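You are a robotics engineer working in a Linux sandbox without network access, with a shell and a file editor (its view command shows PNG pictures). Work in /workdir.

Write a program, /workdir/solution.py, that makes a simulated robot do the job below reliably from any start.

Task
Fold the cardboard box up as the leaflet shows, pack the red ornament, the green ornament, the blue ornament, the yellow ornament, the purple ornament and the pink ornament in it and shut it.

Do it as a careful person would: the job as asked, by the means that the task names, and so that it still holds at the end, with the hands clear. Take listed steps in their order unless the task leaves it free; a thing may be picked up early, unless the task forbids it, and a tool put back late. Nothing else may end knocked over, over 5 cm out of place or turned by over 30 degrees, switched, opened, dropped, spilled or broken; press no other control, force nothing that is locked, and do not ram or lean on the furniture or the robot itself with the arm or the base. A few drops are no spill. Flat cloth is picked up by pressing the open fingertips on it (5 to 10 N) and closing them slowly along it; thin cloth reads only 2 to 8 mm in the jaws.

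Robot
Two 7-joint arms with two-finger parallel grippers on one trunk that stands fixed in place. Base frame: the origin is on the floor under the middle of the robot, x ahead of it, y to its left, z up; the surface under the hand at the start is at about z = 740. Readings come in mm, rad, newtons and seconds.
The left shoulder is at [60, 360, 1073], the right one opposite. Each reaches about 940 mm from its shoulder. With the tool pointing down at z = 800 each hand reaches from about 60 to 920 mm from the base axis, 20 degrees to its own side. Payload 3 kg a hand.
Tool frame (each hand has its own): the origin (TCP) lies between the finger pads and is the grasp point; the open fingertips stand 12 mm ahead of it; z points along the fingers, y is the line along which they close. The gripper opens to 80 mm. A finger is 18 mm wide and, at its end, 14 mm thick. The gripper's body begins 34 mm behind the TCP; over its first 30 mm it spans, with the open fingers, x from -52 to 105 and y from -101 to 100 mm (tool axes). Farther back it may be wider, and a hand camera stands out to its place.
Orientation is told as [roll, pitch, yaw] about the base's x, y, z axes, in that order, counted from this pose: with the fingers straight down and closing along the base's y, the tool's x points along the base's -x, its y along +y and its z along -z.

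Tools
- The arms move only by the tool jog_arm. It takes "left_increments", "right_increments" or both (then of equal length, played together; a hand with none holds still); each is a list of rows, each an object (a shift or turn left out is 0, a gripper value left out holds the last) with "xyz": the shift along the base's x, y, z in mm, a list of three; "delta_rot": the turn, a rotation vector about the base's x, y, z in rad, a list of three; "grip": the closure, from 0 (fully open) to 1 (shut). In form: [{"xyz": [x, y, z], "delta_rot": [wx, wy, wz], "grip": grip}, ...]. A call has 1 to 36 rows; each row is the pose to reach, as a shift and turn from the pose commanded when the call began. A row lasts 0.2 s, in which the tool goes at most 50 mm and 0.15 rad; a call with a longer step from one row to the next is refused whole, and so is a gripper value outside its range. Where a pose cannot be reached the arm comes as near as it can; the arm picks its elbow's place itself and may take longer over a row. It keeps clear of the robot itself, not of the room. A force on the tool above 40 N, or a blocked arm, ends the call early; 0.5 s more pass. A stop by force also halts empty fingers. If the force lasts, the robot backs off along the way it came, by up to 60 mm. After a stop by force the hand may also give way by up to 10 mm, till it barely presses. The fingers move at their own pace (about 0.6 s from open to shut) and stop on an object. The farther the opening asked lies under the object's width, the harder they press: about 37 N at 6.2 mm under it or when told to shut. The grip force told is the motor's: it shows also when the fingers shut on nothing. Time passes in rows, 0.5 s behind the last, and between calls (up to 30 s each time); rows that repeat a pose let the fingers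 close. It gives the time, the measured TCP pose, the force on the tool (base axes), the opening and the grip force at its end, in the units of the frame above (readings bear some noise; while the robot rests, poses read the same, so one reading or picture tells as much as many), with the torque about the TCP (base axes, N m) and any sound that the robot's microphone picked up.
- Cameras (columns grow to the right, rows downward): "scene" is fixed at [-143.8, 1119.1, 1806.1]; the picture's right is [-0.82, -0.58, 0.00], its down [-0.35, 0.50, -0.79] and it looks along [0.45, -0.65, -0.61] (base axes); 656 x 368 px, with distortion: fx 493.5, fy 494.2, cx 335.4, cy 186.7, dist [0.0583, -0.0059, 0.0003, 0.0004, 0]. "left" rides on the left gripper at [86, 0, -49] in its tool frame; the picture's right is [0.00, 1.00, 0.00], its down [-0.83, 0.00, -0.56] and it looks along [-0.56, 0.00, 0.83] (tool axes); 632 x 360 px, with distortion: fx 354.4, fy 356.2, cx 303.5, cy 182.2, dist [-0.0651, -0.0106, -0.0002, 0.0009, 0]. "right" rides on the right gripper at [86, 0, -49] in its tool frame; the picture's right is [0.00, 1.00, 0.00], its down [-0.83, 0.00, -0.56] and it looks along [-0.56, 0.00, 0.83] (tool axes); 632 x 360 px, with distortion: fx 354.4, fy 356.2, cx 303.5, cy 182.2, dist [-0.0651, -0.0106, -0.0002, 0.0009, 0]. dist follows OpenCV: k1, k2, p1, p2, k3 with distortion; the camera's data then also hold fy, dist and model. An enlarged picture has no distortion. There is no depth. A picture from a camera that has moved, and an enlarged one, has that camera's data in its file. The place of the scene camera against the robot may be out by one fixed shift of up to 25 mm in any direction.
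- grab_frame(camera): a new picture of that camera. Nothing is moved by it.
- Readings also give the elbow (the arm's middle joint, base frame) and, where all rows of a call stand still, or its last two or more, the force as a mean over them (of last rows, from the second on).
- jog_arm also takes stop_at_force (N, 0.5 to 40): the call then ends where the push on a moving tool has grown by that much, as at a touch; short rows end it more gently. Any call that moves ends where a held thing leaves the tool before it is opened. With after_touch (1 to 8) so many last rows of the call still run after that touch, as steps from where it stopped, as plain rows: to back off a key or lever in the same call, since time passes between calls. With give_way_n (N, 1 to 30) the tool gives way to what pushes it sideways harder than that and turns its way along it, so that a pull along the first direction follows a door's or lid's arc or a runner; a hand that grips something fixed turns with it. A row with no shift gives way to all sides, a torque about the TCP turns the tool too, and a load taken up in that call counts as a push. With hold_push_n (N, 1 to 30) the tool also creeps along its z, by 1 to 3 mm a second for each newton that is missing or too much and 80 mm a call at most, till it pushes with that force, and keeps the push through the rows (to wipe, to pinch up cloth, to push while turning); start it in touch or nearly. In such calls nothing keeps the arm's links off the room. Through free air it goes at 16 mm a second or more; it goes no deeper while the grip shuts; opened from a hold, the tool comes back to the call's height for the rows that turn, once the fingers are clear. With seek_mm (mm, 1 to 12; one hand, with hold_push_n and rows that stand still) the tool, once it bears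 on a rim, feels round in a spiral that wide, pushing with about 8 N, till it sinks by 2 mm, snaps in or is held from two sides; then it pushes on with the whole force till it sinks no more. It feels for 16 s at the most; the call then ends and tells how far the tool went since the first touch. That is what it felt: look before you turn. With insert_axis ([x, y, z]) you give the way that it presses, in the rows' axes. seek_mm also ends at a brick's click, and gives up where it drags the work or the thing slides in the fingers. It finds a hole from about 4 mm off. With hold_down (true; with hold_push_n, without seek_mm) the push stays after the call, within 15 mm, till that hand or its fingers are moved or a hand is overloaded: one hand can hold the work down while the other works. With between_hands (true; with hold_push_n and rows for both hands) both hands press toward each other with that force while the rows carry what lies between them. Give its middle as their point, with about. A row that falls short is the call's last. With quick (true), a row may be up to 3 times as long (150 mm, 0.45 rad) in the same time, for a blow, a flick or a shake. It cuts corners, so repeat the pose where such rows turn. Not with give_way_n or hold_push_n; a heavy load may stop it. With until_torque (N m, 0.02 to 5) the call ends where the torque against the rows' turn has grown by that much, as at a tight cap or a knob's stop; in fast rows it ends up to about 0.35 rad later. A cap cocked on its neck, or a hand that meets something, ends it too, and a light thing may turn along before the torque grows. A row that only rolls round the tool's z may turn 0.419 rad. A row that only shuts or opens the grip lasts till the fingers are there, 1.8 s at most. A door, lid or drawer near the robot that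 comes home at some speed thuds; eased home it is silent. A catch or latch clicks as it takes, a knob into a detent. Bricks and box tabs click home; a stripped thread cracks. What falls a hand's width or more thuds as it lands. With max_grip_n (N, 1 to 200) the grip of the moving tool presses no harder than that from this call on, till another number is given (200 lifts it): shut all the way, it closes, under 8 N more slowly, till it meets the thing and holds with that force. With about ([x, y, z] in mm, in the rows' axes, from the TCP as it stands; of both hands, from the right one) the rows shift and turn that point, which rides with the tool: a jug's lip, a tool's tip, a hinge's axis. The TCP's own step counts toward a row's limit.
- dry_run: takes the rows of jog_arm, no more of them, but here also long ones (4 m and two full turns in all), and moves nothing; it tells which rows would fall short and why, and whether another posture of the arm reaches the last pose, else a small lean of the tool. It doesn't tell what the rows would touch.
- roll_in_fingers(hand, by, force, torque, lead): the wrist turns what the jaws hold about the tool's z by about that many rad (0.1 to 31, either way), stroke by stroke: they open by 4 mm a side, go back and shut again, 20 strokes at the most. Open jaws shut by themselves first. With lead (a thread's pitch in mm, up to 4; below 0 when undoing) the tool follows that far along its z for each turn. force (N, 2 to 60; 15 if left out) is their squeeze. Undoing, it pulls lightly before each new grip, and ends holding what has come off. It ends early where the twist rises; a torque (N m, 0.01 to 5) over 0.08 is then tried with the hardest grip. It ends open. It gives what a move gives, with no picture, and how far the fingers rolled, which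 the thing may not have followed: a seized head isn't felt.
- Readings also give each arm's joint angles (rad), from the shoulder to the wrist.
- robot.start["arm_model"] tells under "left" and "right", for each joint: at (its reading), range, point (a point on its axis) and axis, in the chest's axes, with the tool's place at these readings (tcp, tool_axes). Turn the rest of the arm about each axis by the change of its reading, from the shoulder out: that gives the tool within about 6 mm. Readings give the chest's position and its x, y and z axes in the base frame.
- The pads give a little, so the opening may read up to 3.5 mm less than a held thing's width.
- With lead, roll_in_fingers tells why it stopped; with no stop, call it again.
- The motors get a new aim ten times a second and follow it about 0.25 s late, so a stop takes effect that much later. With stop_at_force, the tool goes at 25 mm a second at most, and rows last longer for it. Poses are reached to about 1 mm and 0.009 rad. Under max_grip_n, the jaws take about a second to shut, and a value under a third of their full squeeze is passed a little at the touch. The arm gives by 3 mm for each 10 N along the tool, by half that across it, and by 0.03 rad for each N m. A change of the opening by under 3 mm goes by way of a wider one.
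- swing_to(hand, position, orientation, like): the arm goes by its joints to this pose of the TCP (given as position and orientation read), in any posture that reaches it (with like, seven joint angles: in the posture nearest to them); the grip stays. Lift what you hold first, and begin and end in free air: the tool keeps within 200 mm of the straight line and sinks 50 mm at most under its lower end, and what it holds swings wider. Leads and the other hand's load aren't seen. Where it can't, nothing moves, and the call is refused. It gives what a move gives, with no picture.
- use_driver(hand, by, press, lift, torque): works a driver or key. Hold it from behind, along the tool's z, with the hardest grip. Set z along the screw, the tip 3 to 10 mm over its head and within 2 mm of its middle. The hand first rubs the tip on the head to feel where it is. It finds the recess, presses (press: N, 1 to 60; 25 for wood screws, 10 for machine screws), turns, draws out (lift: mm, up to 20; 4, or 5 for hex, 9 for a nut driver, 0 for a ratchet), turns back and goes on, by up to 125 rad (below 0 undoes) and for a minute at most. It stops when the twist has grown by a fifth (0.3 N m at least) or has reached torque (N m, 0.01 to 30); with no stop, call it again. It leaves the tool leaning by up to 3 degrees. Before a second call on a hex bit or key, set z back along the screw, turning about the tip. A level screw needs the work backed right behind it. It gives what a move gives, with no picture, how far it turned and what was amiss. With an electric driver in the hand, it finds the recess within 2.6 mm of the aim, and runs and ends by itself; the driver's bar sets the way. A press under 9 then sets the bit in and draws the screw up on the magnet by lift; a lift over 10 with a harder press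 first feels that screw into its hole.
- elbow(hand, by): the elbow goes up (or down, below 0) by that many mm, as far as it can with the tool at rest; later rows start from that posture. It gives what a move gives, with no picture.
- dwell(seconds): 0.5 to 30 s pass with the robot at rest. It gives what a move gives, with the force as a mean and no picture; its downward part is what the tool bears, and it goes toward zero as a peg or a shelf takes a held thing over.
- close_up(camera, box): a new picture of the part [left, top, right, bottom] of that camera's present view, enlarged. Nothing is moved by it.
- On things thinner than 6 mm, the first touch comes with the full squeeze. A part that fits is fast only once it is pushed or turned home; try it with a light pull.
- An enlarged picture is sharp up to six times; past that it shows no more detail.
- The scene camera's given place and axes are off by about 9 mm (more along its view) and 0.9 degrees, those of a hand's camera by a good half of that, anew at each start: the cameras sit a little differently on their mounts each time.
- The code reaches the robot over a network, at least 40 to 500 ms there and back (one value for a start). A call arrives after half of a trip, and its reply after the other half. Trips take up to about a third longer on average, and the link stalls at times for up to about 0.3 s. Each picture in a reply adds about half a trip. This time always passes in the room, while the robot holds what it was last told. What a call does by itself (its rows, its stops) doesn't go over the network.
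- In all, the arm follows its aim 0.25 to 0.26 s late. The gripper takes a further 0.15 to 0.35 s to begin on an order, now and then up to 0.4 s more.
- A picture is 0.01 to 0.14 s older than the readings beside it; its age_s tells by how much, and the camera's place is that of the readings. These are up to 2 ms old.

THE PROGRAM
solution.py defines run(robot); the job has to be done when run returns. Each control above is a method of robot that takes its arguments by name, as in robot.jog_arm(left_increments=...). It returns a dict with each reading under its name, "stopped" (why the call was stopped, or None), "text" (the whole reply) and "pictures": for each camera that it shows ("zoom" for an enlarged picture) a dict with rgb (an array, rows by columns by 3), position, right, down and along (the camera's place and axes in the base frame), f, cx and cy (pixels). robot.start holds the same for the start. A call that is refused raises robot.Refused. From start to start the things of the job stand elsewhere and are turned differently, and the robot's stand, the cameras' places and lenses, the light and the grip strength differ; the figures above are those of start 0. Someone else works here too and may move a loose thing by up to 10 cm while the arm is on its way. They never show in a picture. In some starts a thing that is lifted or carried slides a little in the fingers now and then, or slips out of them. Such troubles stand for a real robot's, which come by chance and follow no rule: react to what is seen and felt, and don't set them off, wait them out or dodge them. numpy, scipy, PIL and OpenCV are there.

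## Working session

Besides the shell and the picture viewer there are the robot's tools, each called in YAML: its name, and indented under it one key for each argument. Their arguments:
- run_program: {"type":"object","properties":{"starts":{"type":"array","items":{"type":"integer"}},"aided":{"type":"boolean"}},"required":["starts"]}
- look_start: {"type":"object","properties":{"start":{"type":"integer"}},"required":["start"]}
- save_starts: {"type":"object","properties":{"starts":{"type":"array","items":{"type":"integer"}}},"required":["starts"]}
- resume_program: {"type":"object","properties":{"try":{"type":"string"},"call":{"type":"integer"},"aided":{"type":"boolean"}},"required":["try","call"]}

Start 0 reads:
clock: 0.0
left_position: [508.0, 223.1, 978.4]
left_orientation: [0.0, 0.0, 0.0]
left_wrist_force: [1.0, -0.9, -0.3]
left_wrist_torque: [-0.02, 0.0, 0.02]
left_opening: 80.1
left_grasp_force: 0.0
left_joint angles: [0.215, -0.106, 0.08, 2.454, 0.012, 0.792, 0.286]
left_elbow: [108.3, 345.6, 1395.7]
right_position: [571.8, -305.1, 1010.8]
right_orientation: [0.0, 0.0, 0.0]
right_wrist_force: [0.7, 0.6, 0.5]
right_wrist_torque: [-0.03, 0.02, 0.03]
right_opening: 79.9
right_grasp_force: 0.1
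right_joint angles: [0.087, -0.026, 0.019, 2.264, 0.0, 0.902, 0.106]
right_elbow: [135.7, -352.5, 1388.6]
chest position: [-0.1, -0.2, 1073.0]
chest axes: [[1.0, -0.0004, 0.0], [0.0004, 1.0, 0.0], [0.0, 0.0, 1.0]]
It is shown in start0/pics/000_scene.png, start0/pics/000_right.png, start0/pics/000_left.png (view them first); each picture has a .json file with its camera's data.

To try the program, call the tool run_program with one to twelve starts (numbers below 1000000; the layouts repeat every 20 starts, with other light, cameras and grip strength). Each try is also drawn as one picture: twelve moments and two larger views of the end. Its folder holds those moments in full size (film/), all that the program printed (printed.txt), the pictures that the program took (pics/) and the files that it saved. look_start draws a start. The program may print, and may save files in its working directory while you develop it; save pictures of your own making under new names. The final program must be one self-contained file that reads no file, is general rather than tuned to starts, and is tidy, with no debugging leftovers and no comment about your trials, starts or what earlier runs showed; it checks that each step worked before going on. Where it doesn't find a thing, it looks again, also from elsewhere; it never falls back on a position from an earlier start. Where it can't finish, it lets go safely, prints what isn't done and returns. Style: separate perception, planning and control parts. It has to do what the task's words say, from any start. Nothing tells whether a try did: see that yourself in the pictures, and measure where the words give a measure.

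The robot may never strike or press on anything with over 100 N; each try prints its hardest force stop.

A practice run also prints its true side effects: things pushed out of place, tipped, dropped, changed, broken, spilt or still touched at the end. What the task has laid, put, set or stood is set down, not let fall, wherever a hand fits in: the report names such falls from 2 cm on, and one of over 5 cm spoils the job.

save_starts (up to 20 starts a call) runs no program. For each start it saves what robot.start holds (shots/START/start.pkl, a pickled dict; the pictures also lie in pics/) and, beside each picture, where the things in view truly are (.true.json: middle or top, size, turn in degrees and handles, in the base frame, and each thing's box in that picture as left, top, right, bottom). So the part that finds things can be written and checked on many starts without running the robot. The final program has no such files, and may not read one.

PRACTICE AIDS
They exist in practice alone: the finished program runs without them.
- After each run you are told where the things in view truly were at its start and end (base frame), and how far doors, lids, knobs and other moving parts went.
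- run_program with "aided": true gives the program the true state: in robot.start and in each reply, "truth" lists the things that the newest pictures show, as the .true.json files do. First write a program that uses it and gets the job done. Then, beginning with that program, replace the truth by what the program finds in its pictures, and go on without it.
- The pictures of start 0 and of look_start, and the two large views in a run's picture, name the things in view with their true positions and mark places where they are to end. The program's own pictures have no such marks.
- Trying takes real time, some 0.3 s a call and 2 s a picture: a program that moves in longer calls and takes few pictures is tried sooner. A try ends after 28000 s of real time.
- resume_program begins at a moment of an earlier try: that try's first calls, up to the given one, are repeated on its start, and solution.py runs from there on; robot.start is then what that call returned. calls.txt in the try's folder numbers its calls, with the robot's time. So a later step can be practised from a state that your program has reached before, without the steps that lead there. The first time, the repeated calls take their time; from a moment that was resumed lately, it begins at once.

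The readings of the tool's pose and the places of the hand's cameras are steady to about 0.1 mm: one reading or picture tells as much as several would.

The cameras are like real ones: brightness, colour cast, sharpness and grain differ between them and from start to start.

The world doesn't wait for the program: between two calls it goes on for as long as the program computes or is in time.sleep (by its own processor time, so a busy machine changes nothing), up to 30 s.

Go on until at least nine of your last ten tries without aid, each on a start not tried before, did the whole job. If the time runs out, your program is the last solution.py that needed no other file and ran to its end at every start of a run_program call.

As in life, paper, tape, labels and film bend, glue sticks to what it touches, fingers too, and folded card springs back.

```bash
cd /workdir; ls -laR . | head -50; cat start0/pics/*.json; nproc; python3 -V
```

```text
.:
total 16
drwxr-xr-x  4 agent agent 4096 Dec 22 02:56 .
drwxr-xr-x 22 root  root  4096 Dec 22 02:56 ..
drwxr-xr-x  2 agent agent 4096 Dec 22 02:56 pics
drwxr-xr-x  3 agent agent 4096 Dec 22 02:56 start0

./pics:
total 8
drwxr-xr-x 2 agent agent 4096 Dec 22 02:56 .
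drwxr-xr-x 4 agent agent 4096 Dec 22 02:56 ..

./start0:
total 12
drwxr-xr-x 3 agent agent 4096 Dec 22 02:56 .
drwxr-xr-x 4 agent agent 4096 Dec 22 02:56 ..
drwxr-xr-x 2 agent agent 4096 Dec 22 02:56 pics

./start0/pics:
total 864
drwxr-xr-x 2 agent agent   4096 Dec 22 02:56 .
drwxr-xr-x 3 agent agent   4096 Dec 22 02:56 ..
-rw-r--r-- 1 agent agent    265 Jan  1  1970 000_left.json
-rw-r--r-- 1 agent agent 273418 Jan  1  1970 000_left.png
-rw-r--r-- 1 agent agent    274 Jan  1  1970 000_right.json
-rw-r--r-- 1 agent agent 258752 Jan  1  1970 000_right.png
-rw-r--r-- 1 agent agent    277 Jan  1  1970 000_scene.json
-rw-r--r-- 1 agent agent 326317 Jan  1  1970 000_scene.png
{"position": [421.8, 223.4, 1026.7], "right": [-0.0, 1.0, 0.0001], "down": [0.8268, -0.0, 0.5625], "along": [0.5625, 0.0, -0.8268], "f": 354.4, "cx": 303.5, "cy": 182.2, "fy": 356.2, "dist": [-0.0651, -0.0106, -0.0002, 0.0009, 0], "model": "radial", "age_s": 0.043}{"position": [485.5, -304.5, 1061.0], "right": [0.0001, 1.0, 0.0002], "down": [0.8269, -0.0001, 0.5622], "along": [0.5622, 0.0001, -0.8269], "f": 354.4, "cx": 303.5, "cy": 182.2, "fy": 356.2, "dist": [-0.0651, -0.0106, -0.0002, 0.0009, 0], "model": "radial", "age_s": 0.044}{"position": [-143.8, 1119.1, 1806.1], "right": [-0.8179, -0.5754, 0.0], "down": [-0.3531, 0.5018, -0.7896], "along": [0.4544, -0.6458, -0.6136], "f": 493.5, "cx": 335.4, "cy": 186.7, "fy": 494.2, "dist": [0.0583, -0.0059, 0.0003, 0.0004, 0], "model": "radial", "age_s": 0.049}2
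Python 3.13.15
```

View /workdir/start0/pics/000_scene.png

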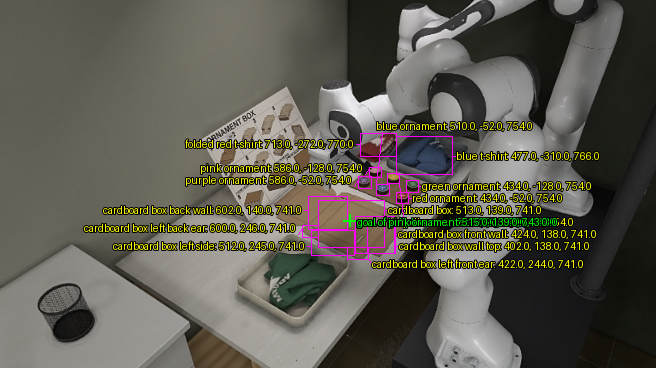

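View /workdir/start0/pics/000_left.png

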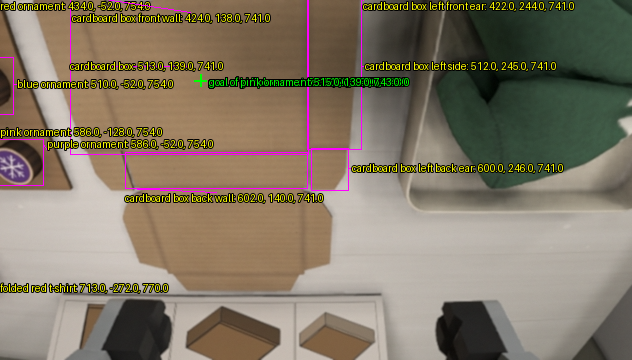

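View /workdir/start0/pics/000_right.png

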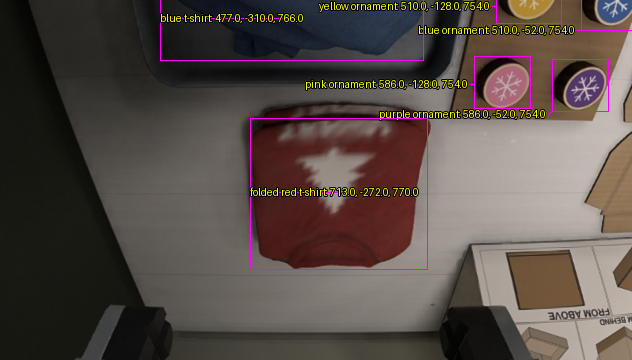

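save_starts:
  starts: [0,1,2,3,4,5,6,7,8,9]

```text
shots/0: start.pkl, pics/000_scene.true.json, pics/000_right.true.json, pics/000_left.true.json
shots/1: start.pkl, pics/000_scene.true.json, pics/000_right.true.json, pics/000_left.true.json
shots/2: start.pkl, pics/000_scene.true.json, pics/000_right.true.json, pics/000_left.true.json
shots/3: start.pkl, pics/000_scene.true.json, pics/000_right.true.json, pics/000_left.true.json
shots/4: start.pkl, pics/000_scene.true.json, pics/000_right.true.json, pics/000_left.true.json
shots/5: start.pkl, pics/000_scene.true.json, pics/000_right.true.json, pics/000_left.true.json
shots/6: start.pkl, pics/000_scene.true.json, pics/000_right.true.json, pics/000_left.true.json
shots/7: start.pkl, pics/000_scene.true.json, pics/000_right.true.json, pics/000_left.true.json
shots/8: start.pkl, pics/000_scene.true.json, pics/000_right.true.json, pics/000_left.true.json
shots/9: start.pkl, pics/000_scene.true.json, pics/000_right.true.json, pics/000_left.true.json
```

```bash
cd /workdir; ls -R shots | head -40; cat shots/0/pics/*scene*.true.json; python3 -c "
import pickle
d=pickle.load(open('shots/0/start.pkl','rb'))
for k,v in d.items():
    if k=='pictures':
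        for c,p in v.items(): print(c,{a:(b if a!='rgb' else b.shape) for a,b in p.items()})
    else: print(k,v)
"
```

```text
shots:
0
1
2
3
4
5
6
7
8
9

shots/0:
pics
start.pkl

shots/0/pics:
000_left.json
000_left.png
000_left.true.json
000_right.json
000_right.png
000_right.true.json
000_scene.json
000_scene.png
000_scene.true.json

shots/1:
pics
start.pkl

shots/1/pics:
000_left.json
000_left.png
000_left.true.json
000_right.json
000_right.png
000_right.true.json
000_scene.json
000_scene.png
{"time_s": 0.0, "things": [{"name": "cardboard box", "centre": [513.0, 139.0, 741.0], "size": [173.0, 138.0, 3.0], "yaw": -89.0, "tilt": 0, "foot_top_z": [740.0, 743.0], "box": [318, 200, 384, 247]}, {"name": "red ornament", "centre": [434.0, -52.0, 754.0], "size": [42.0, 42.0, 16.0], "yaw": -90.0, "tilt": 0, "foot_top_z": [746.0, 762.0], "box": [396, 192, 408, 203]}, {"name": "cardboard box inside", "top": [515.0, 139.0, 743.0], "size": [146.0, 101.0], "yaw": -89.0}, {"name": "green ornament", "centre": [434.0, -128.0, 754.0], "size": [42.0, 42.0, 16.0], "yaw": -73.0, "tilt": 0, "foot_top_z": [746.0, 762.0], "box": [406, 180, 418, 192]}, {"name": "blue ornament", "centre": [510.0, -52.0, 754.0], "size": [42.0, 42.0, 16.0], "yaw": -56.0, "tilt": 0, "foot_top_z": [746.0, 762.0], "box": [376, 184, 389, 195]}, {"name": "yellow ornament", "centre": [510.0, -128.0, 754.0], "size": [42.0, 42.0, 16.0], "yaw": -39.0, "tilt": 0, "foot_top_z": [746.0, 762.0], "box": [387, 173, 399, 183]}, {"name": "purple ornament", "centre": [586.0, -52.0, 754.0], "size": [42.0, 42.0, 16.0], "yaw": -22.0, "tilt": 0, "foot_top_z": [746.0, 762.0], "box": [358, 176, 371, 188]}, {"name": "pink ornament", "centre": [586.0, -128.0, 754.0], "size": [42.0, 42.0, 16.0], "yaw": -5.0, "tilt": 0, "foot_top_z": [746.0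, 762.0], "box": [369, 167, 381, 177]}, {"name": "cardboard box left side", "centre": [512.0, 245.0, 741.0], "moves": "turns", "axis": [1.0, 0.01, 0.0], "pivot": [512.0, 226.0, 741.0], "now": 0.0, "shut_open": [90.0, 0.0], "box": [311, 230, 354, 255]}, {"name": "cardboard box left front ear", "centre": [422.0, 244.0, 741.0], "handles": [[404.0, 236.0, 741.0]], "moves": "turns", "axis": [-0.01, 1.0, 0.0], "pivot": [447.0, 245.0, 741.0], "now": 0.0, "shut_open": [90.0, 0.0], "box": [347, 247, 368, 259]}, {"name": "cardboard box left back ear", "centre": [600.0, 246.0, 741.0], "handles": [[617.0, 238.0, 741.0]], "moves": "turns", "axis": [0.01, -1.0, 0.0], "pivot": [578.0, 246.0, 741.0], "now": 0.0, "shut_open": [90.0, 0.0], "box": [302, 225, 318, 237]}, {"name": "blue t-shirt", "centre": [477.0, -310.0, 766.0], "corners": [[492.0, -415.0, 758.0], [565.0, -350.0, 754.0], [467.0, -205.0, 758.0], [371.0, -287.0, 756.0]], "top_z": 804.0, "box": [396, 136, 452, 174]}, {"name": "cardboard box front wall", "centre": [424.0, 138.0, 741.0], "moves": "turns", "axis": [-0.01, 1.0, 0.0], "pivot": [444.0, 138.0, 741.0], "now": -0.0, "shut_open": [90.0, 0.0], "box": [355, 216, 394, 253]}, {"name": "cardboard box back wall", "centre": [602.0, 140.0, 741.0], "moves": "turns", "axis": [0.01, -1.0, 0.0], "pivot": [582.0, 140.0, 741.0], "now": -0.0, "shut_open": [90.0, 0.0], "box": [308, 196, 347, 229]}, {"name": "cardboard box wall top", "centre": [402.0, 138.0, 741.0], "moves": "turns", "axis": [-0.01, 1.0, 0.0], "pivot": [405.0, 138.0, 741.0], "now": -0.0, "shut_open": [90.0, 0.0], "box": [367, 221, 395, 253]}, {"name": "folded red t-shirt", "centre": [713.0, -272.0, 770.0], "size": [180.0, 199.0, 20.0], "yaw": -89.0, "tilt": 0, "foot_top_z": [760.0, 781.0], "box": [360, 133, 396, 156]}]}stopped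 None
text clock: 0.0
left_position: [508.0, 223.1, 978.4]
left_orientation: [0.0, 0.0, 0.0]
left_wrist_force: [1.0, -0.9, -0.3]
left_wrist_torque: [-0.02, 0.0, 0.02]
left_opening: 80.1
left_grasp_force: 0.0
left_joint angles: [0.215, -0.106, 0.08, 2.454, 0.012, 0.792, 0.286]
left_elbow: [108.3, 345.6, 1395.7]
right_position: [571.8, -305.1, 1010.8]
right_orientation: [0.0, 0.0, 0.0]
right_wrist_force: [0.7, 0.6, 0.5]
right_wrist_torque: [-0.03, 0.02, 0.03]
right_opening: 79.9
right_grasp_force: 0.1
right_joint angles: [0.087, -0.026, 0.019, 2.264, 0.0, 0.902, 0.106]
right_elbow: [135.7, -352.5, 1388.6]
chest position: [-0.1, -0.2, 1073.0]
chest axes: [[1.0, -0.0004, 0.0], [0.0004, 1.0, 0.0], [0.0, 0.0, 1.0]]
clock 0.0
left_position [508.0, 223.1, 978.4]
left_orientation [0.0, 0.0, 0.0]
left_wrist_force [1.0, -0.9, -0.3]
left_wrist_torque [-0.02, 0.0, 0.02]
left_opening 80.1
left_grasp_force 0.0
left_joint angles [0.215, -0.106, 0.08, 2.454, 0.012, 0.792, 0.286]
left_elbow [108.3, 345.6, 1395.7]
right_position [571.8, -305.1, 1010.8]
right_orientation [0.0, 0.0, 0.0]
right_wrist_force [0.7, 0.6, 0.5]
right_wrist_torque [-0.03, 0.02, 0.03]
right_opening 79.9
right_grasp_force 0.1
right_joint angles [0.087, -0.026, 0.019, 2.264, 0.0, 0.902, 0.106]
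right_elbow [135.7, -352.5, 1388.6]
chest position [-0.1, -0.2, 1073.0]
chest axes [[1.0, -0.0004, 0.0], [0.0004, 1.0, 0.0], [0.0, 0.0, 1.0]]
scene {'position': array([-143.8, 1119.1, 1806.1]), 'right': array([-0.8179, -0.5754,  0.    ]), 'down': array([-0.3531,  0.5018, -0.7896]), 'along': array([ 0.4544, -0.6458, -0.6136]), 'f': 493.5, 'cx': 335.4, 'cy': 186.7, 'fy': 494.2, 'dist': array([ 0.0583, -0.0059,  0.0003,  0.0004,  0.    ]), 'model': 'radial', 'age_s': 0.049, 'rgb': (368, 656, 3)}
right {'position': array([ 485.5, -304.5, 1061. ]), 'right': array([1.e-04, 1.e+00, 2.e-04]), 'down': array([ 8.269e-01, -1.000e-04,  5.622e-01]), 'along': array([ 5.622e-01,  1.000e-04, -8.269e-01]), 'f': 354.4, 'cx': 303.5, 'cy': 182.2, 'fy': 356.2, 'dist': array([-0.0651, -0.0106, -0.0002,  0.0009,  0.    ]), 'model': 'radial', 'age_s': 0.044, 'rgb': (360, 632, 3)}
left {'position': array([ 421.8,  223.4, 1026.7]), 'right': array([-0.e+00,  1.e+00,  1.e-04]), 'down': array([ 0.8268, -0.    ,  0.5625]), 'along': array([ 0.5625,  0.    , -0.8268]), 'f': 354.4, 'cx': 303.5, 'cy': 182.2, 'fy': 356.2, 'dist': array([-0.0651, -0.0106, -0.0002,  0.0009,  0.    ]), 'model': 'radial', 'age_s': 0.043, 'rgb': (360, 632, 3)}
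arm_model {'left': {'at': [0.21468, -0.10612, 0.08116, 2.45411, 0.01204, 0.79325, 0.28658], 'range': [[-2.86234, 2.86234], [-1.72788, 1.72788], [-2.86234, 2.86234], [0.10472, 3.03687], [-2.86234, 2.86234], [-0.57596, 3.12414], [-3.64774, 2.07694]], 'point': [[60.0, 360.0, 0.0], [60.0, 360.0, 0.0], [27.3, 367.1, 314.2], [105.7, 343.2, 322.9], [423.5, 248.4, 112.4], [423.5, 248.4, 112.4], [507.9, 223.5, 5.4]], 'axis': [[0.0, 0.0, -1.0], [0.2131, 0.977, 0.0], [0.1035, -0.0226, -0.9944], [0.2911, 0.9567, 0.0086], [-0.6836, 0.2017, 0.7015], [0.283, 0.9591, 0.0], [-0.0001, 0.0, 1.0]], 'slides': [False, False, False, False, False, False, False], 'tcp': [507.9, 223.5, -94.6], 'tool_axes': [[-1.0, 0.0003, -0.0001], [0.0003, 1.0, 0.0], [0.0001, 0.0, -1.0]]}, 'right': {'at': [0.08727, -0.02566, 0.02007, 2.26456, 0.00052, 0.90286, 0.10716], 'range': [[-2.86234, 2.86234], [-1.72788, 1.72788], [-2.86234, 2.86234], [0.10472, 3.03687], [-2.86234, 2.86234], [-0.57596, 3.12414], [-3.64774, 2.07694]], 'point': [[60.0, -360.0, 0.0], [60.0, -360.0, 0.0], [51.9, -360.7, 315.9], [133.9, -351.9, 318.0], [484.5, -314.3, 144.9], [484.5, -314.3, 144.9], [572.0, -304.9, 37.9]], 'axis': [[0.0, 0.0, 1.0], [-0.0871, 0.9962, 0.0], [-0.0256, -0.0022, 0.9997], [-0.107, 0.9943, -0.0005], [0.7806, 0.0837, -0.6194], [-0.1066, 0.9943, 0.0], [0.0, 0.0, -1.0]], 'slides': [False, False, False, False, False, False, False], 'tcp': [572.0, -304.9, -62.1], 'tool_axes': [[-1.0, 0.0004, 0.0], [0.0004, 1.0, 0.0], [0.0, 0.0, -1.0]]}}
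```

```bash
cd /workdir; python3 -c "
import json
for s in range(10):
    seen={}
    for c in ['scene','left','right']:
        for t in json.load(open(f'shots/{s}/pics/000_{c}.true.json'))['things']:
            seen[t['name']]=t
    print('==',s)
    for k,t in seen.items():
        if s<2 or 'cardboard box'==k or 'orn' in k or 'cardboard' not in k: print('  ',{a:b for a,b in t.items() if a not in('box','corners','tilt')})
"
python3 -c "
from PIL import Image
im=Image.new('RGB',(656*3,368*4))
for s in range(10):
    im.paste(Image.open(f'/workdir/shots/{s}/pics/000_scene.png'),((s%3)*656,(s//3)*368))
im.save('/workdir/m.png')
"
```

```text
== 0
   {'name': 'cardboard box', 'centre': [513.0, 139.0, 741.0], 'size': [173.0, 138.0, 3.0], 'yaw': -89.0, 'foot_top_z': [740.0, 743.0]}
   {'name': 'red ornament', 'centre': [434.0, -52.0, 754.0], 'size': [42.0, 42.0, 16.0], 'yaw': -90.0, 'foot_top_z': [746.0, 762.0]}
   {'name': 'cardboard box inside', 'top': [515.0, 139.0, 743.0], 'size': [146.0, 101.0], 'yaw': -89.0}
   {'name': 'green ornament', 'centre': [434.0, -128.0, 754.0], 'size': [42.0, 42.0, 16.0], 'yaw': -73.0, 'foot_top_z': [746.0, 762.0]}
   {'name': 'blue ornament', 'centre': [510.0, -52.0, 754.0], 'size': [42.0, 42.0, 16.0], 'yaw': -56.0, 'foot_top_z': [746.0, 762.0]}
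   {'name': 'yellow ornament', 'centre': [510.0, -128.0, 754.0], 'size': [42.0, 42.0, 16.0], 'yaw': -39.0, 'foot_top_z': [746.0, 762.0]}
   {'name': 'purple ornament', 'centre': [586.0, -52.0, 754.0], 'size': [42.0, 42.0, 16.0], 'yaw': -22.0, 'foot_top_z': [746.0, 762.0]}
   {'name': 'pink ornament', 'centre': [586.0, -128.0, 754.0], 'size': [42.0, 42.0, 16.0], 'yaw': -5.0, 'foot_top_z': [746.0, 762.0]}
   {'name': 'cardboard box left side', 'centre': [512.0, 245.0, 741.0], 'moves': 'turns', 'axis': [1.0, 0.01, 0.0], 'pivot': [512.0, 226.0, 741.0], 'now': 0.0, 'shut_open': [90.0, 0.0]}
   {'name': 'cardboard box left front ear', 'centre': [422.0, 244.0, 741.0], 'handles': [[404.0, 236.0, 741.0]], 'moves': 'turns', 'axis': [-0.01, 1.0, 0.0], 'pivot': [447.0, 245.0, 741.0], 'now': 0.0, 'shut_open': [90.0, 0.0]}
   {'name': 'cardboard box left back ear', 'centre': [600.0, 246.0, 741.0], 'handles': [[617.0, 238.0, 741.0]], 'moves': 'turns', 'axis': [0.01, -1.0, 0.0], 'pivot': [578.0, 246.0, 741.0], 'now': 0.0, 'shut_open': [90.0, 0.0]}
   {'name': 'blue t-shirt', 'centre': [477.0, -310.0, 766.0], 'top_z': 804.0}
   {'name': 'cardboard box front wall', 'centre': [424.0, 138.0, 741.0], 'moves': 'turns', 'axis': [-0.01, 1.0, 0.0], 'pivot': [444.0, 138.0, 741.0], 'now': -0.0, 'shut_open': [90.0, 0.0]}
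   {'name': 'cardboard box back wall', 'centre': [602.0, 140.0, 741.0], 'moves': 'turns', 'axis': [0.01, -1.0, 0.0], 'pivot': [582.0, 140.0, 741.0], 'now': -0.0, 'shut_open': [90.0, 0.0]}
   {'name': 'cardboard box wall top', 'centre': [402.0, 138.0, 741.0], 'moves': 'turns', 'axis': [-0.01, 1.0, 0.0], 'pivot': [405.0, 138.0, 741.0], 'now': -0.0, 'shut_open': [90.0, 0.0]}
   {'name': 'folded red t-shirt', 'centre': [713.0, -272.0, 770.0], 'size': [180.0, 199.0, 20.0], 'yaw': -89.0, 'foot_top_z': [760.0, 781.0]}
== 1
   {'name': 'cardboard box', 'centre': [458.0, 119.0, 741.0], 'size': [173.0, 138.0, 3.0], 'yaw': -102.0, 'foot_top_z': [740.0, 743.0]}
   {'name': 'red ornament', 'centre': [376.0, -87.0, 754.0], 'size': [42.0, 42.0, 16.0], 'yaw': -87.0, 'foot_top_z': [746.0, 762.0]}
   {'name': 'cardboard box inside', 'top': [460.0, 119.0, 743.0], 'size': [146.0, 101.0], 'yaw': -102.0}
   {'name': 'green ornament', 'centre': [380.0, -163.0, 754.0], 'size': [42.0, 42.0, 16.0], 'yaw': -70.0, 'foot_top_z': [746.0, 762.0]}
   {'name': 'blue ornament', 'centre': [452.0, -83.0, 754.0], 'size': [42.0, 42.0, 16.0], 'yaw': -53.0, 'foot_top_z': [746.0, 762.0]}
   {'name': 'yellow ornament', 'centre': [456.0, -159.0, 754.0], 'size': [42.0, 42.0, 16.0], 'yaw': -36.0, 'foot_top_z': [746.0, 762.0]}
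   {'name': 'purple ornament', 'centre': [528.0, -79.0, 754.0], 'size': [42.0, 42.0, 16.0], 'yaw': -19.0, 'foot_top_z': [746.0, 762.0]}
   {'name': 'pink ornament', 'centre': [532.0, -155.0, 754.0], 'size': [42.0, 42.0, 16.0], 'yaw': -2.0, 'foot_top_z': [746.0, 762.0]}
   {'name': 'folded red t-shirt', 'centre': [657.0, -318.0, 750.0], 'size': [180.0, 199.0, 20.0], 'yaw': -91.0, 'foot_top_z': [737.0, 762.0]}
   {'name': 'blue t-shirt', 'centre': [427.0, -360.0, 766.0], 'top_z': 804.0}
   {'name': 'drying board', 'centre': [454.0, -121.0, 743.0], 'size': [150.0, 230.0, 6.0], 'yaw': -87.0, 'foot_top_z': [740.0, 746.0]}
   {'name': 'grey tray', 'centre': [418.0, -360.0, 760.0], 'size': [245.0, 228.0, 40.0], 'yaw': 90.0, 'foot_top_z': [740.0, 780.0]}
   {'name': 'cardboard box left back ear', 'centre': [566.0, 205.0, 741.0], 'handles': [[580.0, 193.0, 741.0]], 'moves': 'turns', 'axis': [-0.21, -0.98, 0.0], 'pivot': [544.0, 210.0, 741.0], 'now': 0.0, 'shut_open': [90.0, 0.0]}
   {'name': 'cardboard box left lid wing', 'centre': [649.0, 177.0, 741.0], 'handles': [[659.0, 184.0, 741.0]], 'moves': 'turns', 'axis': [0.98, -0.21, 0.0], 'pivot': [644.0, 164.0, 741.0], 'now': 0.0, 'shut_open': [90.0, 0.0]}
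   {'name': 'cardboard box right lid wing', 'centre': [609.0, -11.0, 741.0], 'handles': [[615.0, -21.0, 741.0]], 'moves': 'turns', 'axis': [-0.98, 0.21, 0.0], 'pivot': [610.0, 3.0, 741.0], 'now': 0.0, 'shut_open': [90.0, 0.0]}
== 2
   {'name': 'cardboard box', 'centre': [386.0, 134.0, 741.0], 'size': [173.0, 138.0, 3.0], 'yaw': -72.0, 'foot_top_z': [740.0, 743.0]}
   {'name': 'red ornament', 'centre': [334.0, -52.0, 754.0], 'size': [42.0, 42.0, 16.0], 'yaw': -90.0, 'foot_top_z': [746.0, 762.0]}
   {'name': 'green ornament', 'centre': [334.0, -128.0, 754.0], 'size': [42.0, 42.0, 16.0], 'yaw': -73.0, 'foot_top_z': [746.0, 762.0]}
   {'name': 'blue ornament', 'centre': [410.0, -52.0, 754.0], 'size': [42.0, 42.0, 16.0], 'yaw': -56.0, 'foot_top_z': [746.0, 762.0]}
   {'name': 'yellow ornament', 'centre': [410.0, -128.0, 754.0], 'size': [42.0, 42.0, 16.0], 'yaw': -39.0, 'foot_top_z': [746.0, 762.0]}
   {'name': 'purple ornament', 'centre': [486.0, -52.0, 754.0], 'size': [42.0, 42.0, 16.0], 'yaw': -22.0, 'foot_top_z': [746.0, 762.0]}
   {'name': 'pink ornament', 'centre': [486.0, -128.0, 754.0], 'size': [42.0, 42.0, 16.0], 'yaw': -5.0, 'foot_top_z': [746.0, 762.0]}
   {'name': 'folded red t-shirt', 'centre': [607.0, -268.0, 750.0], 'size': [180.0, 199.0, 20.0], 'yaw': -91.0, 'foot_top_z': [737.0, 762.0]}
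   {'name': 'blue t-shirt', 'centre': [377.0, -310.0, 766.0], 'top_z': 804.0}
== 3
   {'name': 'cardboard box', 'centre': [524.0, 150.0, 741.0], 'size': [173.0, 138.0, 3.0], 'yaw': -96.0, 'foot_top_z': [740.0, 743.0]}
   {'name': 'red ornament', 'centre': [423.0, -48.0, 754.0], 'size': [42.0, 42.0, 16.0], 'yaw': -90.0, 'foot_top_z': [746.0, 762.0]}
   {'name': 'green ornament', 'centre': [423.0, -124.0, 754.0], 'size': [42.0, 42.0, 16.0], 'yaw': -73.0, 'foot_top_z': [746.0, 762.0]}
   {'name': 'blue ornament', 'centre': [499.0, -48.0, 754.0], 'size': [42.0, 42.0, 16.0], 'yaw': -56.0, 'foot_top_z': [746.0, 762.0]}
   {'name': 'yellow ornament', 'centre': [499.0, -124.0, 754.0], 'size': [42.0, 42.0, 16.0], 'yaw': -39.0, 'foot_top_z': [746.0, 762.0]}
   {'name': 'purple ornament', 'centre': [575.0, -48.0, 754.0], 'size': [42.0, 42.0, 16.0], 'yaw': -22.0, 'foot_top_z': [746.0, 762.0]}
   {'name': 'pink ornament', 'centre': [575.0, -124.0, 754.0], 'size': [42.0, 42.0, 16.0], 'yaw': -5.0, 'foot_top_z': [746.0, 762.0]}
   {'name': 'blue t-shirt', 'centre': [477.0, -310.0, 766.0], 'top_z': 804.0}
   {'name': 'grey tray', 'centre': [468.0, -310.0, 760.0], 'size': [245.0, 228.0, 40.0], 'yaw': 90.0, 'foot_top_z': [740.0, 780.0]}
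   {'name': 'drying board', 'centre': [499.0, -86.0, 743.0], 'size': [150.0, 230.0, 6.0], 'yaw': -90.0, 'foot_top_z': [740.0, 746.0]}
   {'name': 'folded red t-shirt', 'centre': [707.0, -268.0, 750.0], 'size': [180.0, 199.0, 20.0], 'yaw': -91.0, 'foot_top_z': [737.0, 762.0]}
== 4
   {'name': 'cardboard box', 'centre': [391.0, 154.0, 741.0], 'size': [173.0, 138.0, 3.0], 'yaw': -82.0, 'foot_top_z': [740.0, 743.0]}
   {'name': 'red ornament', 'centre': [364.0, -40.0, 754.0], 'size': [42.0, 42.0, 16.0], 'yaw': -84.0, 'foot_top_z': [746.0, 762.0]}
   {'name': 'green ornament', 'centre': [372.0, -116.0, 754.0], 'size': [42.0, 42.0, 16.0], 'yaw': -67.0, 'foot_top_z': [746.0, 762.0]}
   {'name': 'blue ornament', 'centre': [439.0, -32.0, 754.0], 'size': [42.0, 42.0, 16.0], 'yaw': -50.0, 'foot_top_z': [746.0, 762.0]}
   {'name': 'yellow ornament', 'centre': [448.0, -107.0, 754.0], 'size': [42.0, 42.0, 16.0], 'yaw': -33.0, 'foot_top_z': [746.0, 762.0]}
   {'name': 'purple ornament', 'centre': [515.0, -23.0, 754.0], 'size': [42.0, 42.0, 16.0], 'yaw': -16.0, 'foot_top_z': [746.0, 762.0]}
   {'name': 'pink ornament', 'centre': [523.0, -99.0, 754.0], 'size': [42.0, 42.0, 16.0], 'yaw': 1.0, 'foot_top_z': [746.0, 762.0]}
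   {'name': 'blue t-shirt', 'centre': [377.0, -310.0, 766.0], 'top_z': 804.0}
   {'name': 'folded red t-shirt', 'centre': [613.0, -272.0, 770.0], 'size': [180.0, 199.0, 20.0], 'yaw': -89.0, 'foot_top_z': [760.0, 781.0]}
   {'name': 'grey tray', 'centre': [368.0, -310.0, 760.0], 'size': [245.0, 228.0, 40.0], 'yaw': 90.0, 'foot_top_z': [740.0, 780.0]}
== 5
   {'name': 'cardboard box', 'centre': [609.0, 150.0, 741.0], 'size': [173.0, 138.0, 3.0], 'yaw': -77.0, 'foot_top_z': [740.0, 743.0]}
   {'name': 'red ornament', 'centre': [462.0, -34.0, 754.0], 'size': [42.0, 42.0, 16.0], 'yaw': -96.0, 'foot_top_z': [746.0, 762.0]}
   {'name': 'green ornament', 'centre': [454.0, -109.0, 754.0], 'size': [42.0, 42.0, 16.0], 'yaw': -79.0, 'foot_top_z': [746.0, 762.0]}
   {'name': 'blue ornament', 'centre': [538.0, -41.0, 754.0], 'size': [42.0, 42.0, 16.0], 'yaw': -62.0, 'foot_top_z': [746.0, 762.0]}
   {'name': 'yellow ornament', 'centre': [530.0, -117.0, 754.0], 'size': [42.0, 42.0, 16.0], 'yaw': -45.0, 'foot_top_z': [746.0, 762.0]}
   {'name': 'purple ornament', 'centre': [613.0, -49.0, 754.0], 'size': [42.0, 42.0, 16.0], 'yaw': -28.0, 'foot_top_z': [746.0, 762.0]}
   {'name': 'pink ornament', 'centre': [606.0, -125.0, 754.0], 'size': [42.0, 42.0, 16.0], 'yaw': -11.0, 'foot_top_z': [746.0, 762.0]}
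   {'name': 'blue t-shirt', 'centre': [577.0, -310.0, 766.0], 'top_z': 804.0}
   {'name': 'grey tray', 'centre': [568.0, -310.0, 760.0], 'size': [245.0, 228.0, 40.0], 'yaw': 90.0, 'foot_top_z': [740.0, 780.0]}
   {'name': 'folded red t-shirt', 'centre': [807.0, -268.0, 750.0], 'size': [180.0, 199.0, 20.0], 'yaw': -91.0, 'foot_top_z': [737.0, 762.0]}
   {'name': 'green t-shirt', 'centre': [601.0, 434.0, 766.0], 'top_z': 804.0}
== 6
   {'name': 'cardboard box', 'centre': [388.0, 148.0, 741.0], 'size': [173.0, 138.0, 3.0], 'yaw': -103.0, 'foot_top_z': [740.0, 743.0]}
   {'name': 'red ornament', 'centre': [403.0, -45.0, 754.0], 'size': [42.0, 42.0, 16.0], 'yaw': -91.0, 'foot_top_z': [746.0, 762.0]}
   {'name': 'green ornament', 'centre': [402.0, -121.0, 754.0], 'size': [42.0, 42.0, 16.0], 'yaw': -74.0, 'foot_top_z': [746.0, 762.0]}
   {'name': 'blue ornament', 'centre': [479.0, -46.0, 754.0], 'size': [42.0, 42.0, 16.0], 'yaw': -57.0, 'foot_top_z': [746.0, 762.0]}
   {'name': 'yellow ornament', 'centre': [479.0, -122.0, 754.0], 'size': [42.0, 42.0, 16.0], 'yaw': -40.0, 'foot_top_z': [746.0, 762.0]}
   {'name': 'purple ornament', 'centre': [555.0, -47.0, 754.0], 'size': [42.0, 42.0, 16.0], 'yaw': -23.0, 'foot_top_z': [746.0, 762.0]}
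   {'name': 'pink ornament', 'centre': [554.0, -123.0, 754.0], 'size': [42.0, 42.0, 16.0], 'yaw': -6.0, 'foot_top_z': [746.0, 762.0]}
   {'name': 'folded red t-shirt', 'centre': [657.0, -268.0, 750.0], 'size': [180.0, 199.0, 20.0], 'yaw': -91.0, 'foot_top_z': [737.0, 762.0]}
   {'name': 'blue t-shirt', 'centre': [427.0, -310.0, 766.0], 'top_z': 804.0}
== 7
   {'name': 'cardboard box', 'centre': [459.0, 135.0, 741.0], 'size': [173.0, 138.0, 3.0], 'yaw': -80.0, 'foot_top_z': [740.0, 743.0]}
   {'name': 'red ornament', 'centre': [410.0, -44.0, 754.0], 'size': [42.0, 42.0, 16.0], 'yaw': -83.0, 'foot_top_z': [746.0, 762.0]}
   {'name': 'green ornament', 'centre': [419.0, -119.0, 754.0], 'size': [42.0, 42.0, 16.0], 'yaw': -66.0, 'foot_top_z': [746.0, 762.0]}
   {'name': 'blue ornament', 'centre': [485.0, -35.0, 754.0], 'size': [42.0, 42.0, 16.0], 'yaw': -49.0, 'foot_top_z': [746.0, 762.0]}
   {'name': 'yellow ornament', 'centre': [494.0, -110.0, 754.0], 'size': [42.0, 42.0, 16.0], 'yaw': -32.0, 'foot_top_z': [746.0, 762.0]}
   {'name': 'purple ornament', 'centre': [561.0, -26.0, 754.0], 'size': [42.0, 42.0, 16.0], 'yaw': -15.0, 'foot_top_z': [746.0, 762.0]}
   {'name': 'pink ornament', 'centre': [570.0, -102.0, 754.0], 'size': [42.0, 42.0, 16.0], 'yaw': 2.0, 'foot_top_z': [746.0, 762.0]}
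   {'name': 'folded red t-shirt', 'centre': [657.0, -268.0, 750.0], 'size': [180.0, 199.0, 20.0], 'yaw': -91.0, 'foot_top_z': [737.0, 762.0]}
   {'name': 'blue t-shirt', 'centre': [427.0, -310.0, 766.0], 'top_z': 804.0}
   {'name': 'green t-shirt', 'centre': [451.0, 434.0, 766.0], 'top_z': 804.0}
== 8
   {'name': 'cardboard box', 'centre': [412.0, 119.0, 741.0], 'size': [173.0, 138.0, 3.0], 'yaw': -95.0, 'foot_top_z': [740.0, 743.0]}
   {'name': 'red ornament', 'centre': [421.0, -87.0, 754.0], 'size': [42.0, 42.0, 16.0], 'yaw': -92.0, 'foot_top_z': [746.0, 762.0]}
   {'name': 'green ornament', 'centre': [418.0, -163.0, 754.0], 'size': [42.0, 42.0, 16.0], 'yaw': -75.0, 'foot_top_z': [746.0, 762.0]}
   {'name': 'blue ornament', 'centre': [497.0, -90.0, 754.0], 'size': [42.0, 42.0, 16.0], 'yaw': -58.0, 'foot_top_z': [746.0, 762.0]}
   {'name': 'yellow ornament', 'centre': [494.0, -166.0, 754.0], 'size': [42.0, 42.0, 16.0], 'yaw': -41.0, 'foot_top_z': [746.0, 762.0]}
   {'name': 'purple ornament', 'centre': [573.0, -93.0, 754.0], 'size': [42.0, 42.0, 16.0], 'yaw': -24.0, 'foot_top_z': [746.0, 762.0]}
   {'name': 'pink ornament', 'centre': [570.0, -169.0, 754.0], 'size': [42.0, 42.0, 16.0], 'yaw': -7.0, 'foot_top_z': [746.0, 762.0]}
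   {'name': 'green t-shirt', 'centre': [451.0, 384.0, 766.0], 'top_z': 804.0}
   {'name': 'cream tray', 'centre': [460.0, 385.0, 760.0], 'size': [245.0, 228.0, 40.0], 'yaw': -90.0, 'foot_top_z': [740.0, 780.0]}
== 9
   {'name': 'cardboard box', 'centre': [432.0, 150.0, 741.0], 'size': [173.0, 138.0, 3.0], 'yaw': -78.0, 'foot_top_z': [740.0, 743.0]}
   {'name': 'red ornament', 'centre': [419.0, -43.0, 754.0], 'size': [42.0, 42.0, 16.0], 'yaw': -91.0, 'foot_top_z': [746.0, 762.0]}
   {'name': 'green ornament', 'centre': [418.0, -119.0, 754.0], 'size': [42.0, 42.0, 16.0], 'yaw': -74.0, 'foot_top_z': [746.0, 762.0]}
   {'name': 'blue ornament', 'centre': [495.0, -44.0, 754.0], 'size': [42.0, 42.0, 16.0], 'yaw': -57.0, 'foot_top_z': [746.0, 762.0]}
   {'name': 'yellow ornament', 'centre': [494.0, -120.0, 754.0], 'size': [42.0, 42.0, 16.0], 'yaw': -40.0, 'foot_top_z': [746.0, 762.0]}
   {'name': 'purple ornament', 'centre': [571.0, -45.0, 754.0], 'size': [42.0, 42.0, 16.0], 'yaw': -23.0, 'foot_top_z': [746.0, 762.0]}
   {'name': 'pink ornament', 'centre': [570.0, -121.0, 754.0], 'size': [42.0, 42.0, 16.0], 'yaw': -6.0, 'foot_top_z': [746.0, 762.0]}
   {'name': 'blue t-shirt', 'centre': [427.0, -310.0, 766.0], 'top_z': 804.0}
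   {'name': 'folded red t-shirt', 'centre': [657.0, -268.0, 750.0], 'size': [180.0, 199.0, 20.0], 'yaw': -91.0, 'foot_top_z': [737.0, 762.0]}
   {'name': 'grey tray', 'centre': [418.0, -310.0, 760.0], 'size': [245.0, 228.0, 40.0], 'yaw': 90.0, 'foot_top_z': [740.0, 780.0]}
```

View /workdir/m.png

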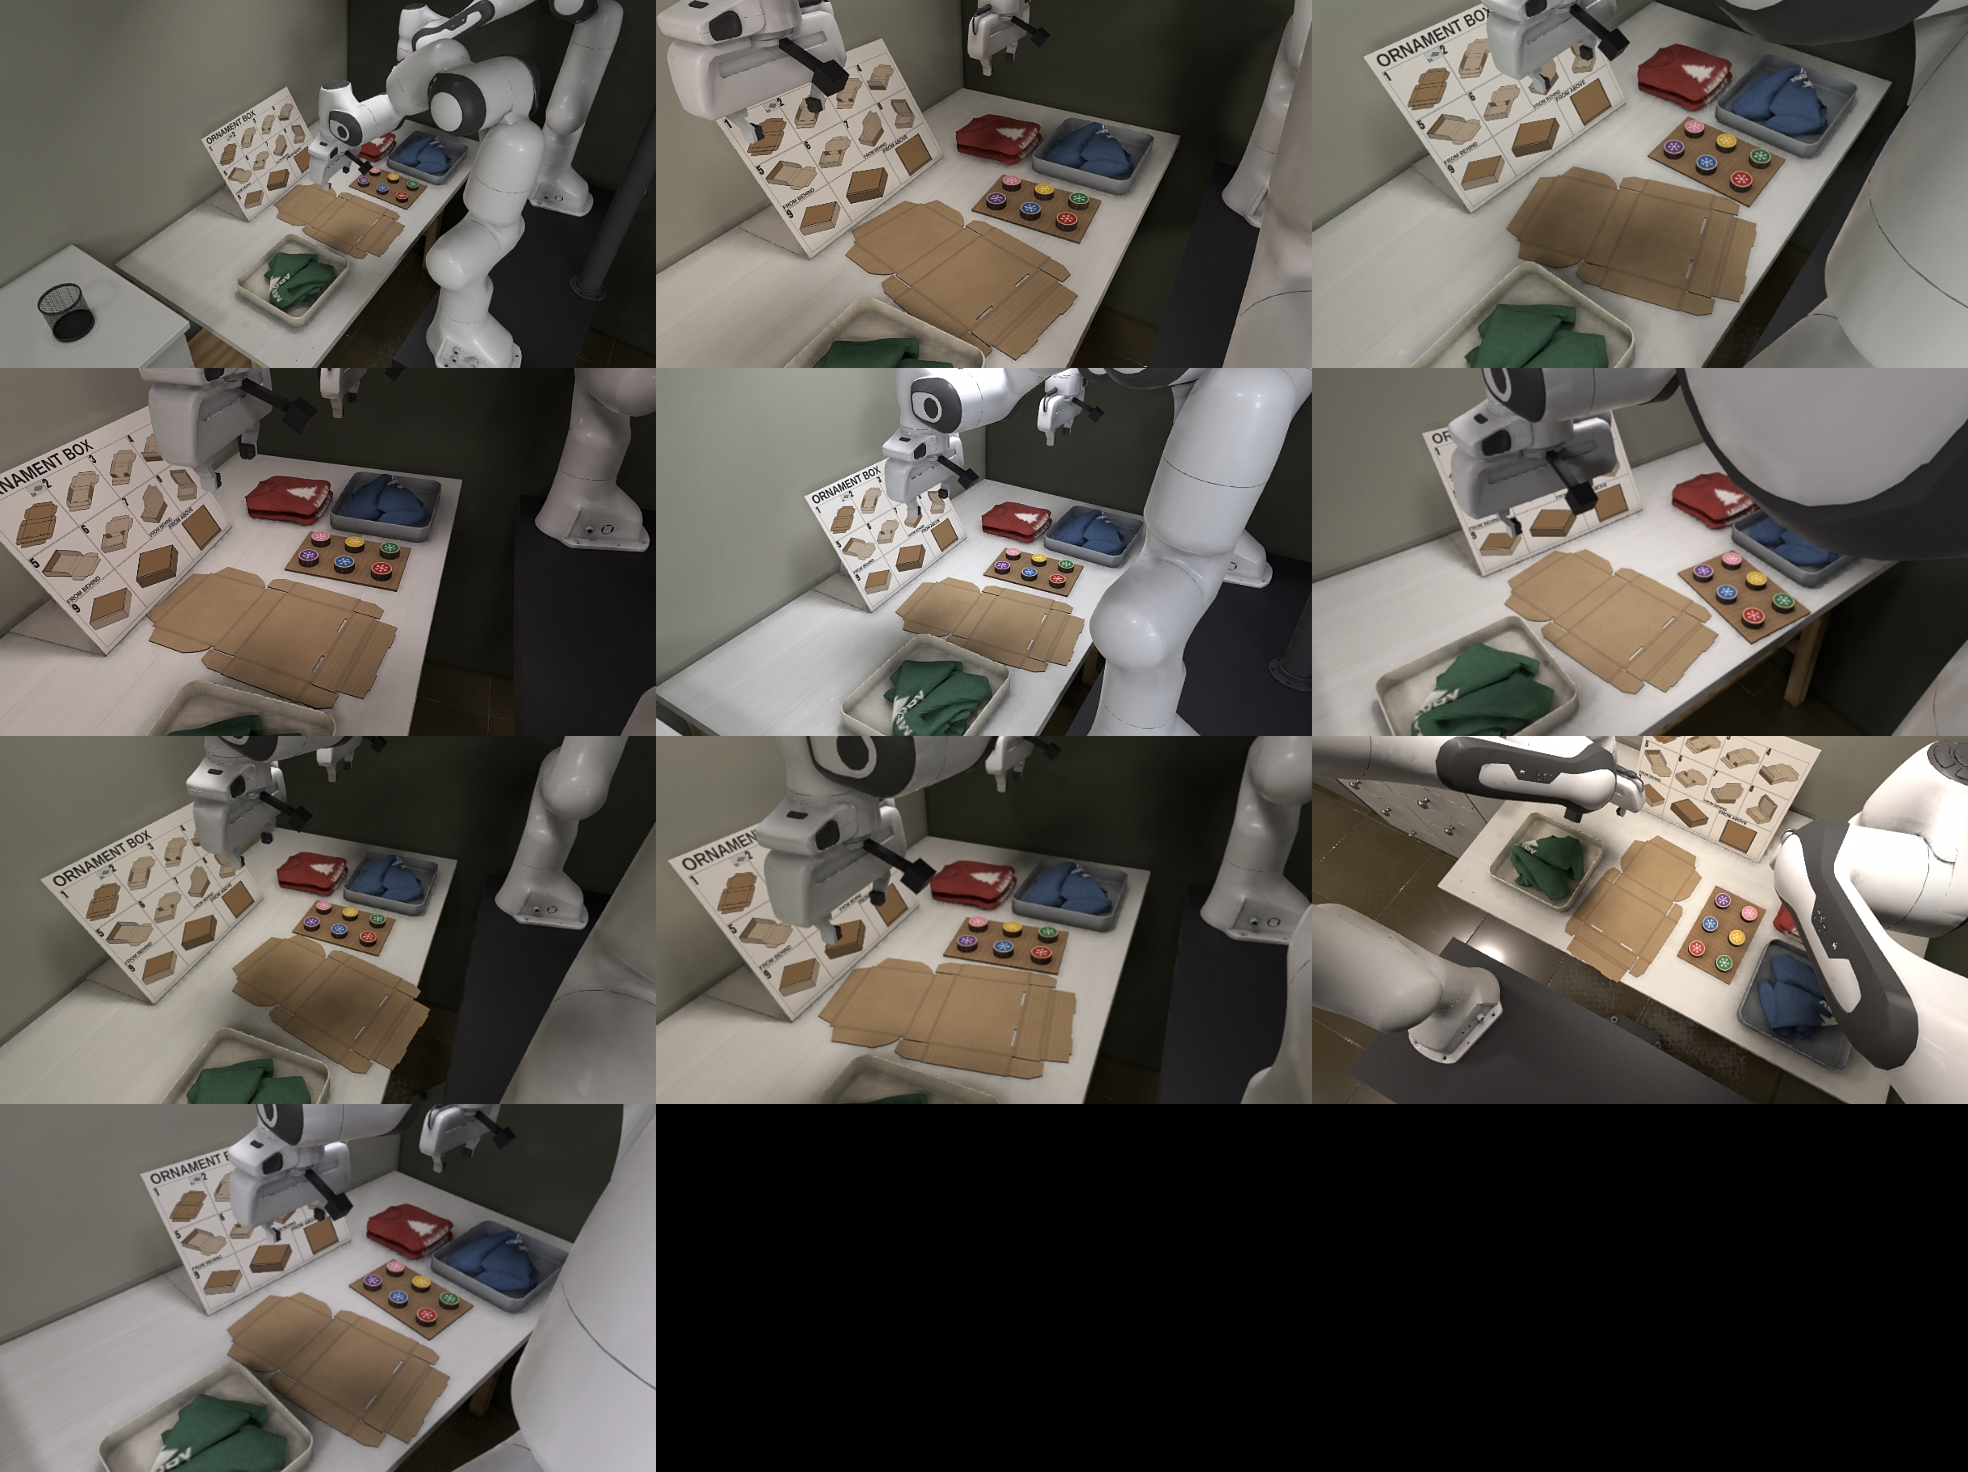

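```bash
cd /workdir; cat > solution.py <<'EOF'
import numpy as np, json
from PIL import Image
from scipy.spatial.transform import Rotation as Rot
def run(robot):
    s=robot.start
    print(json.dumps(s.get('truth')))
    def go(hand,p,rv=(0,0,0)):
        cur=np.array(last[0][hand+'_position']); d=np.array(p)-cur
        n=int(max(np.linalg.norm(d)/45,np.linalg.norm(rv)/0.14))+1
        rows=[{'xyz':list(d*(i+1)/n),'delta_rot':list(np.array(rv)*(i+1)/n)} for i in range(n)]
        r=robot.jog_arm(**{hand+'_increments':rows}); last[0]=r
        print(r['text']); print(list(r.keys()), list(r.get('pictures',{}).keys()))
    last=[s]
    go('left',[430,150,1150],(0,-1.2,0))
    r=robot.grab_frame(camera='left')
    print(r['text'])
    for b in ([160,60,320,200],[300,60,460,200],[160,180,320,320],[300,180,460,320]):
        robot.close_up(camera='left',box=b)
    go('left',[500,140,1080],(0,1.2+0.5,0))
    r=robot.grab_frame(camera='left')
    print(json.dumps(r.get('truth')))
    robot.close_up(camera='scene',box=[40,0,330,220])
EOF
```

```text
(no output)
```

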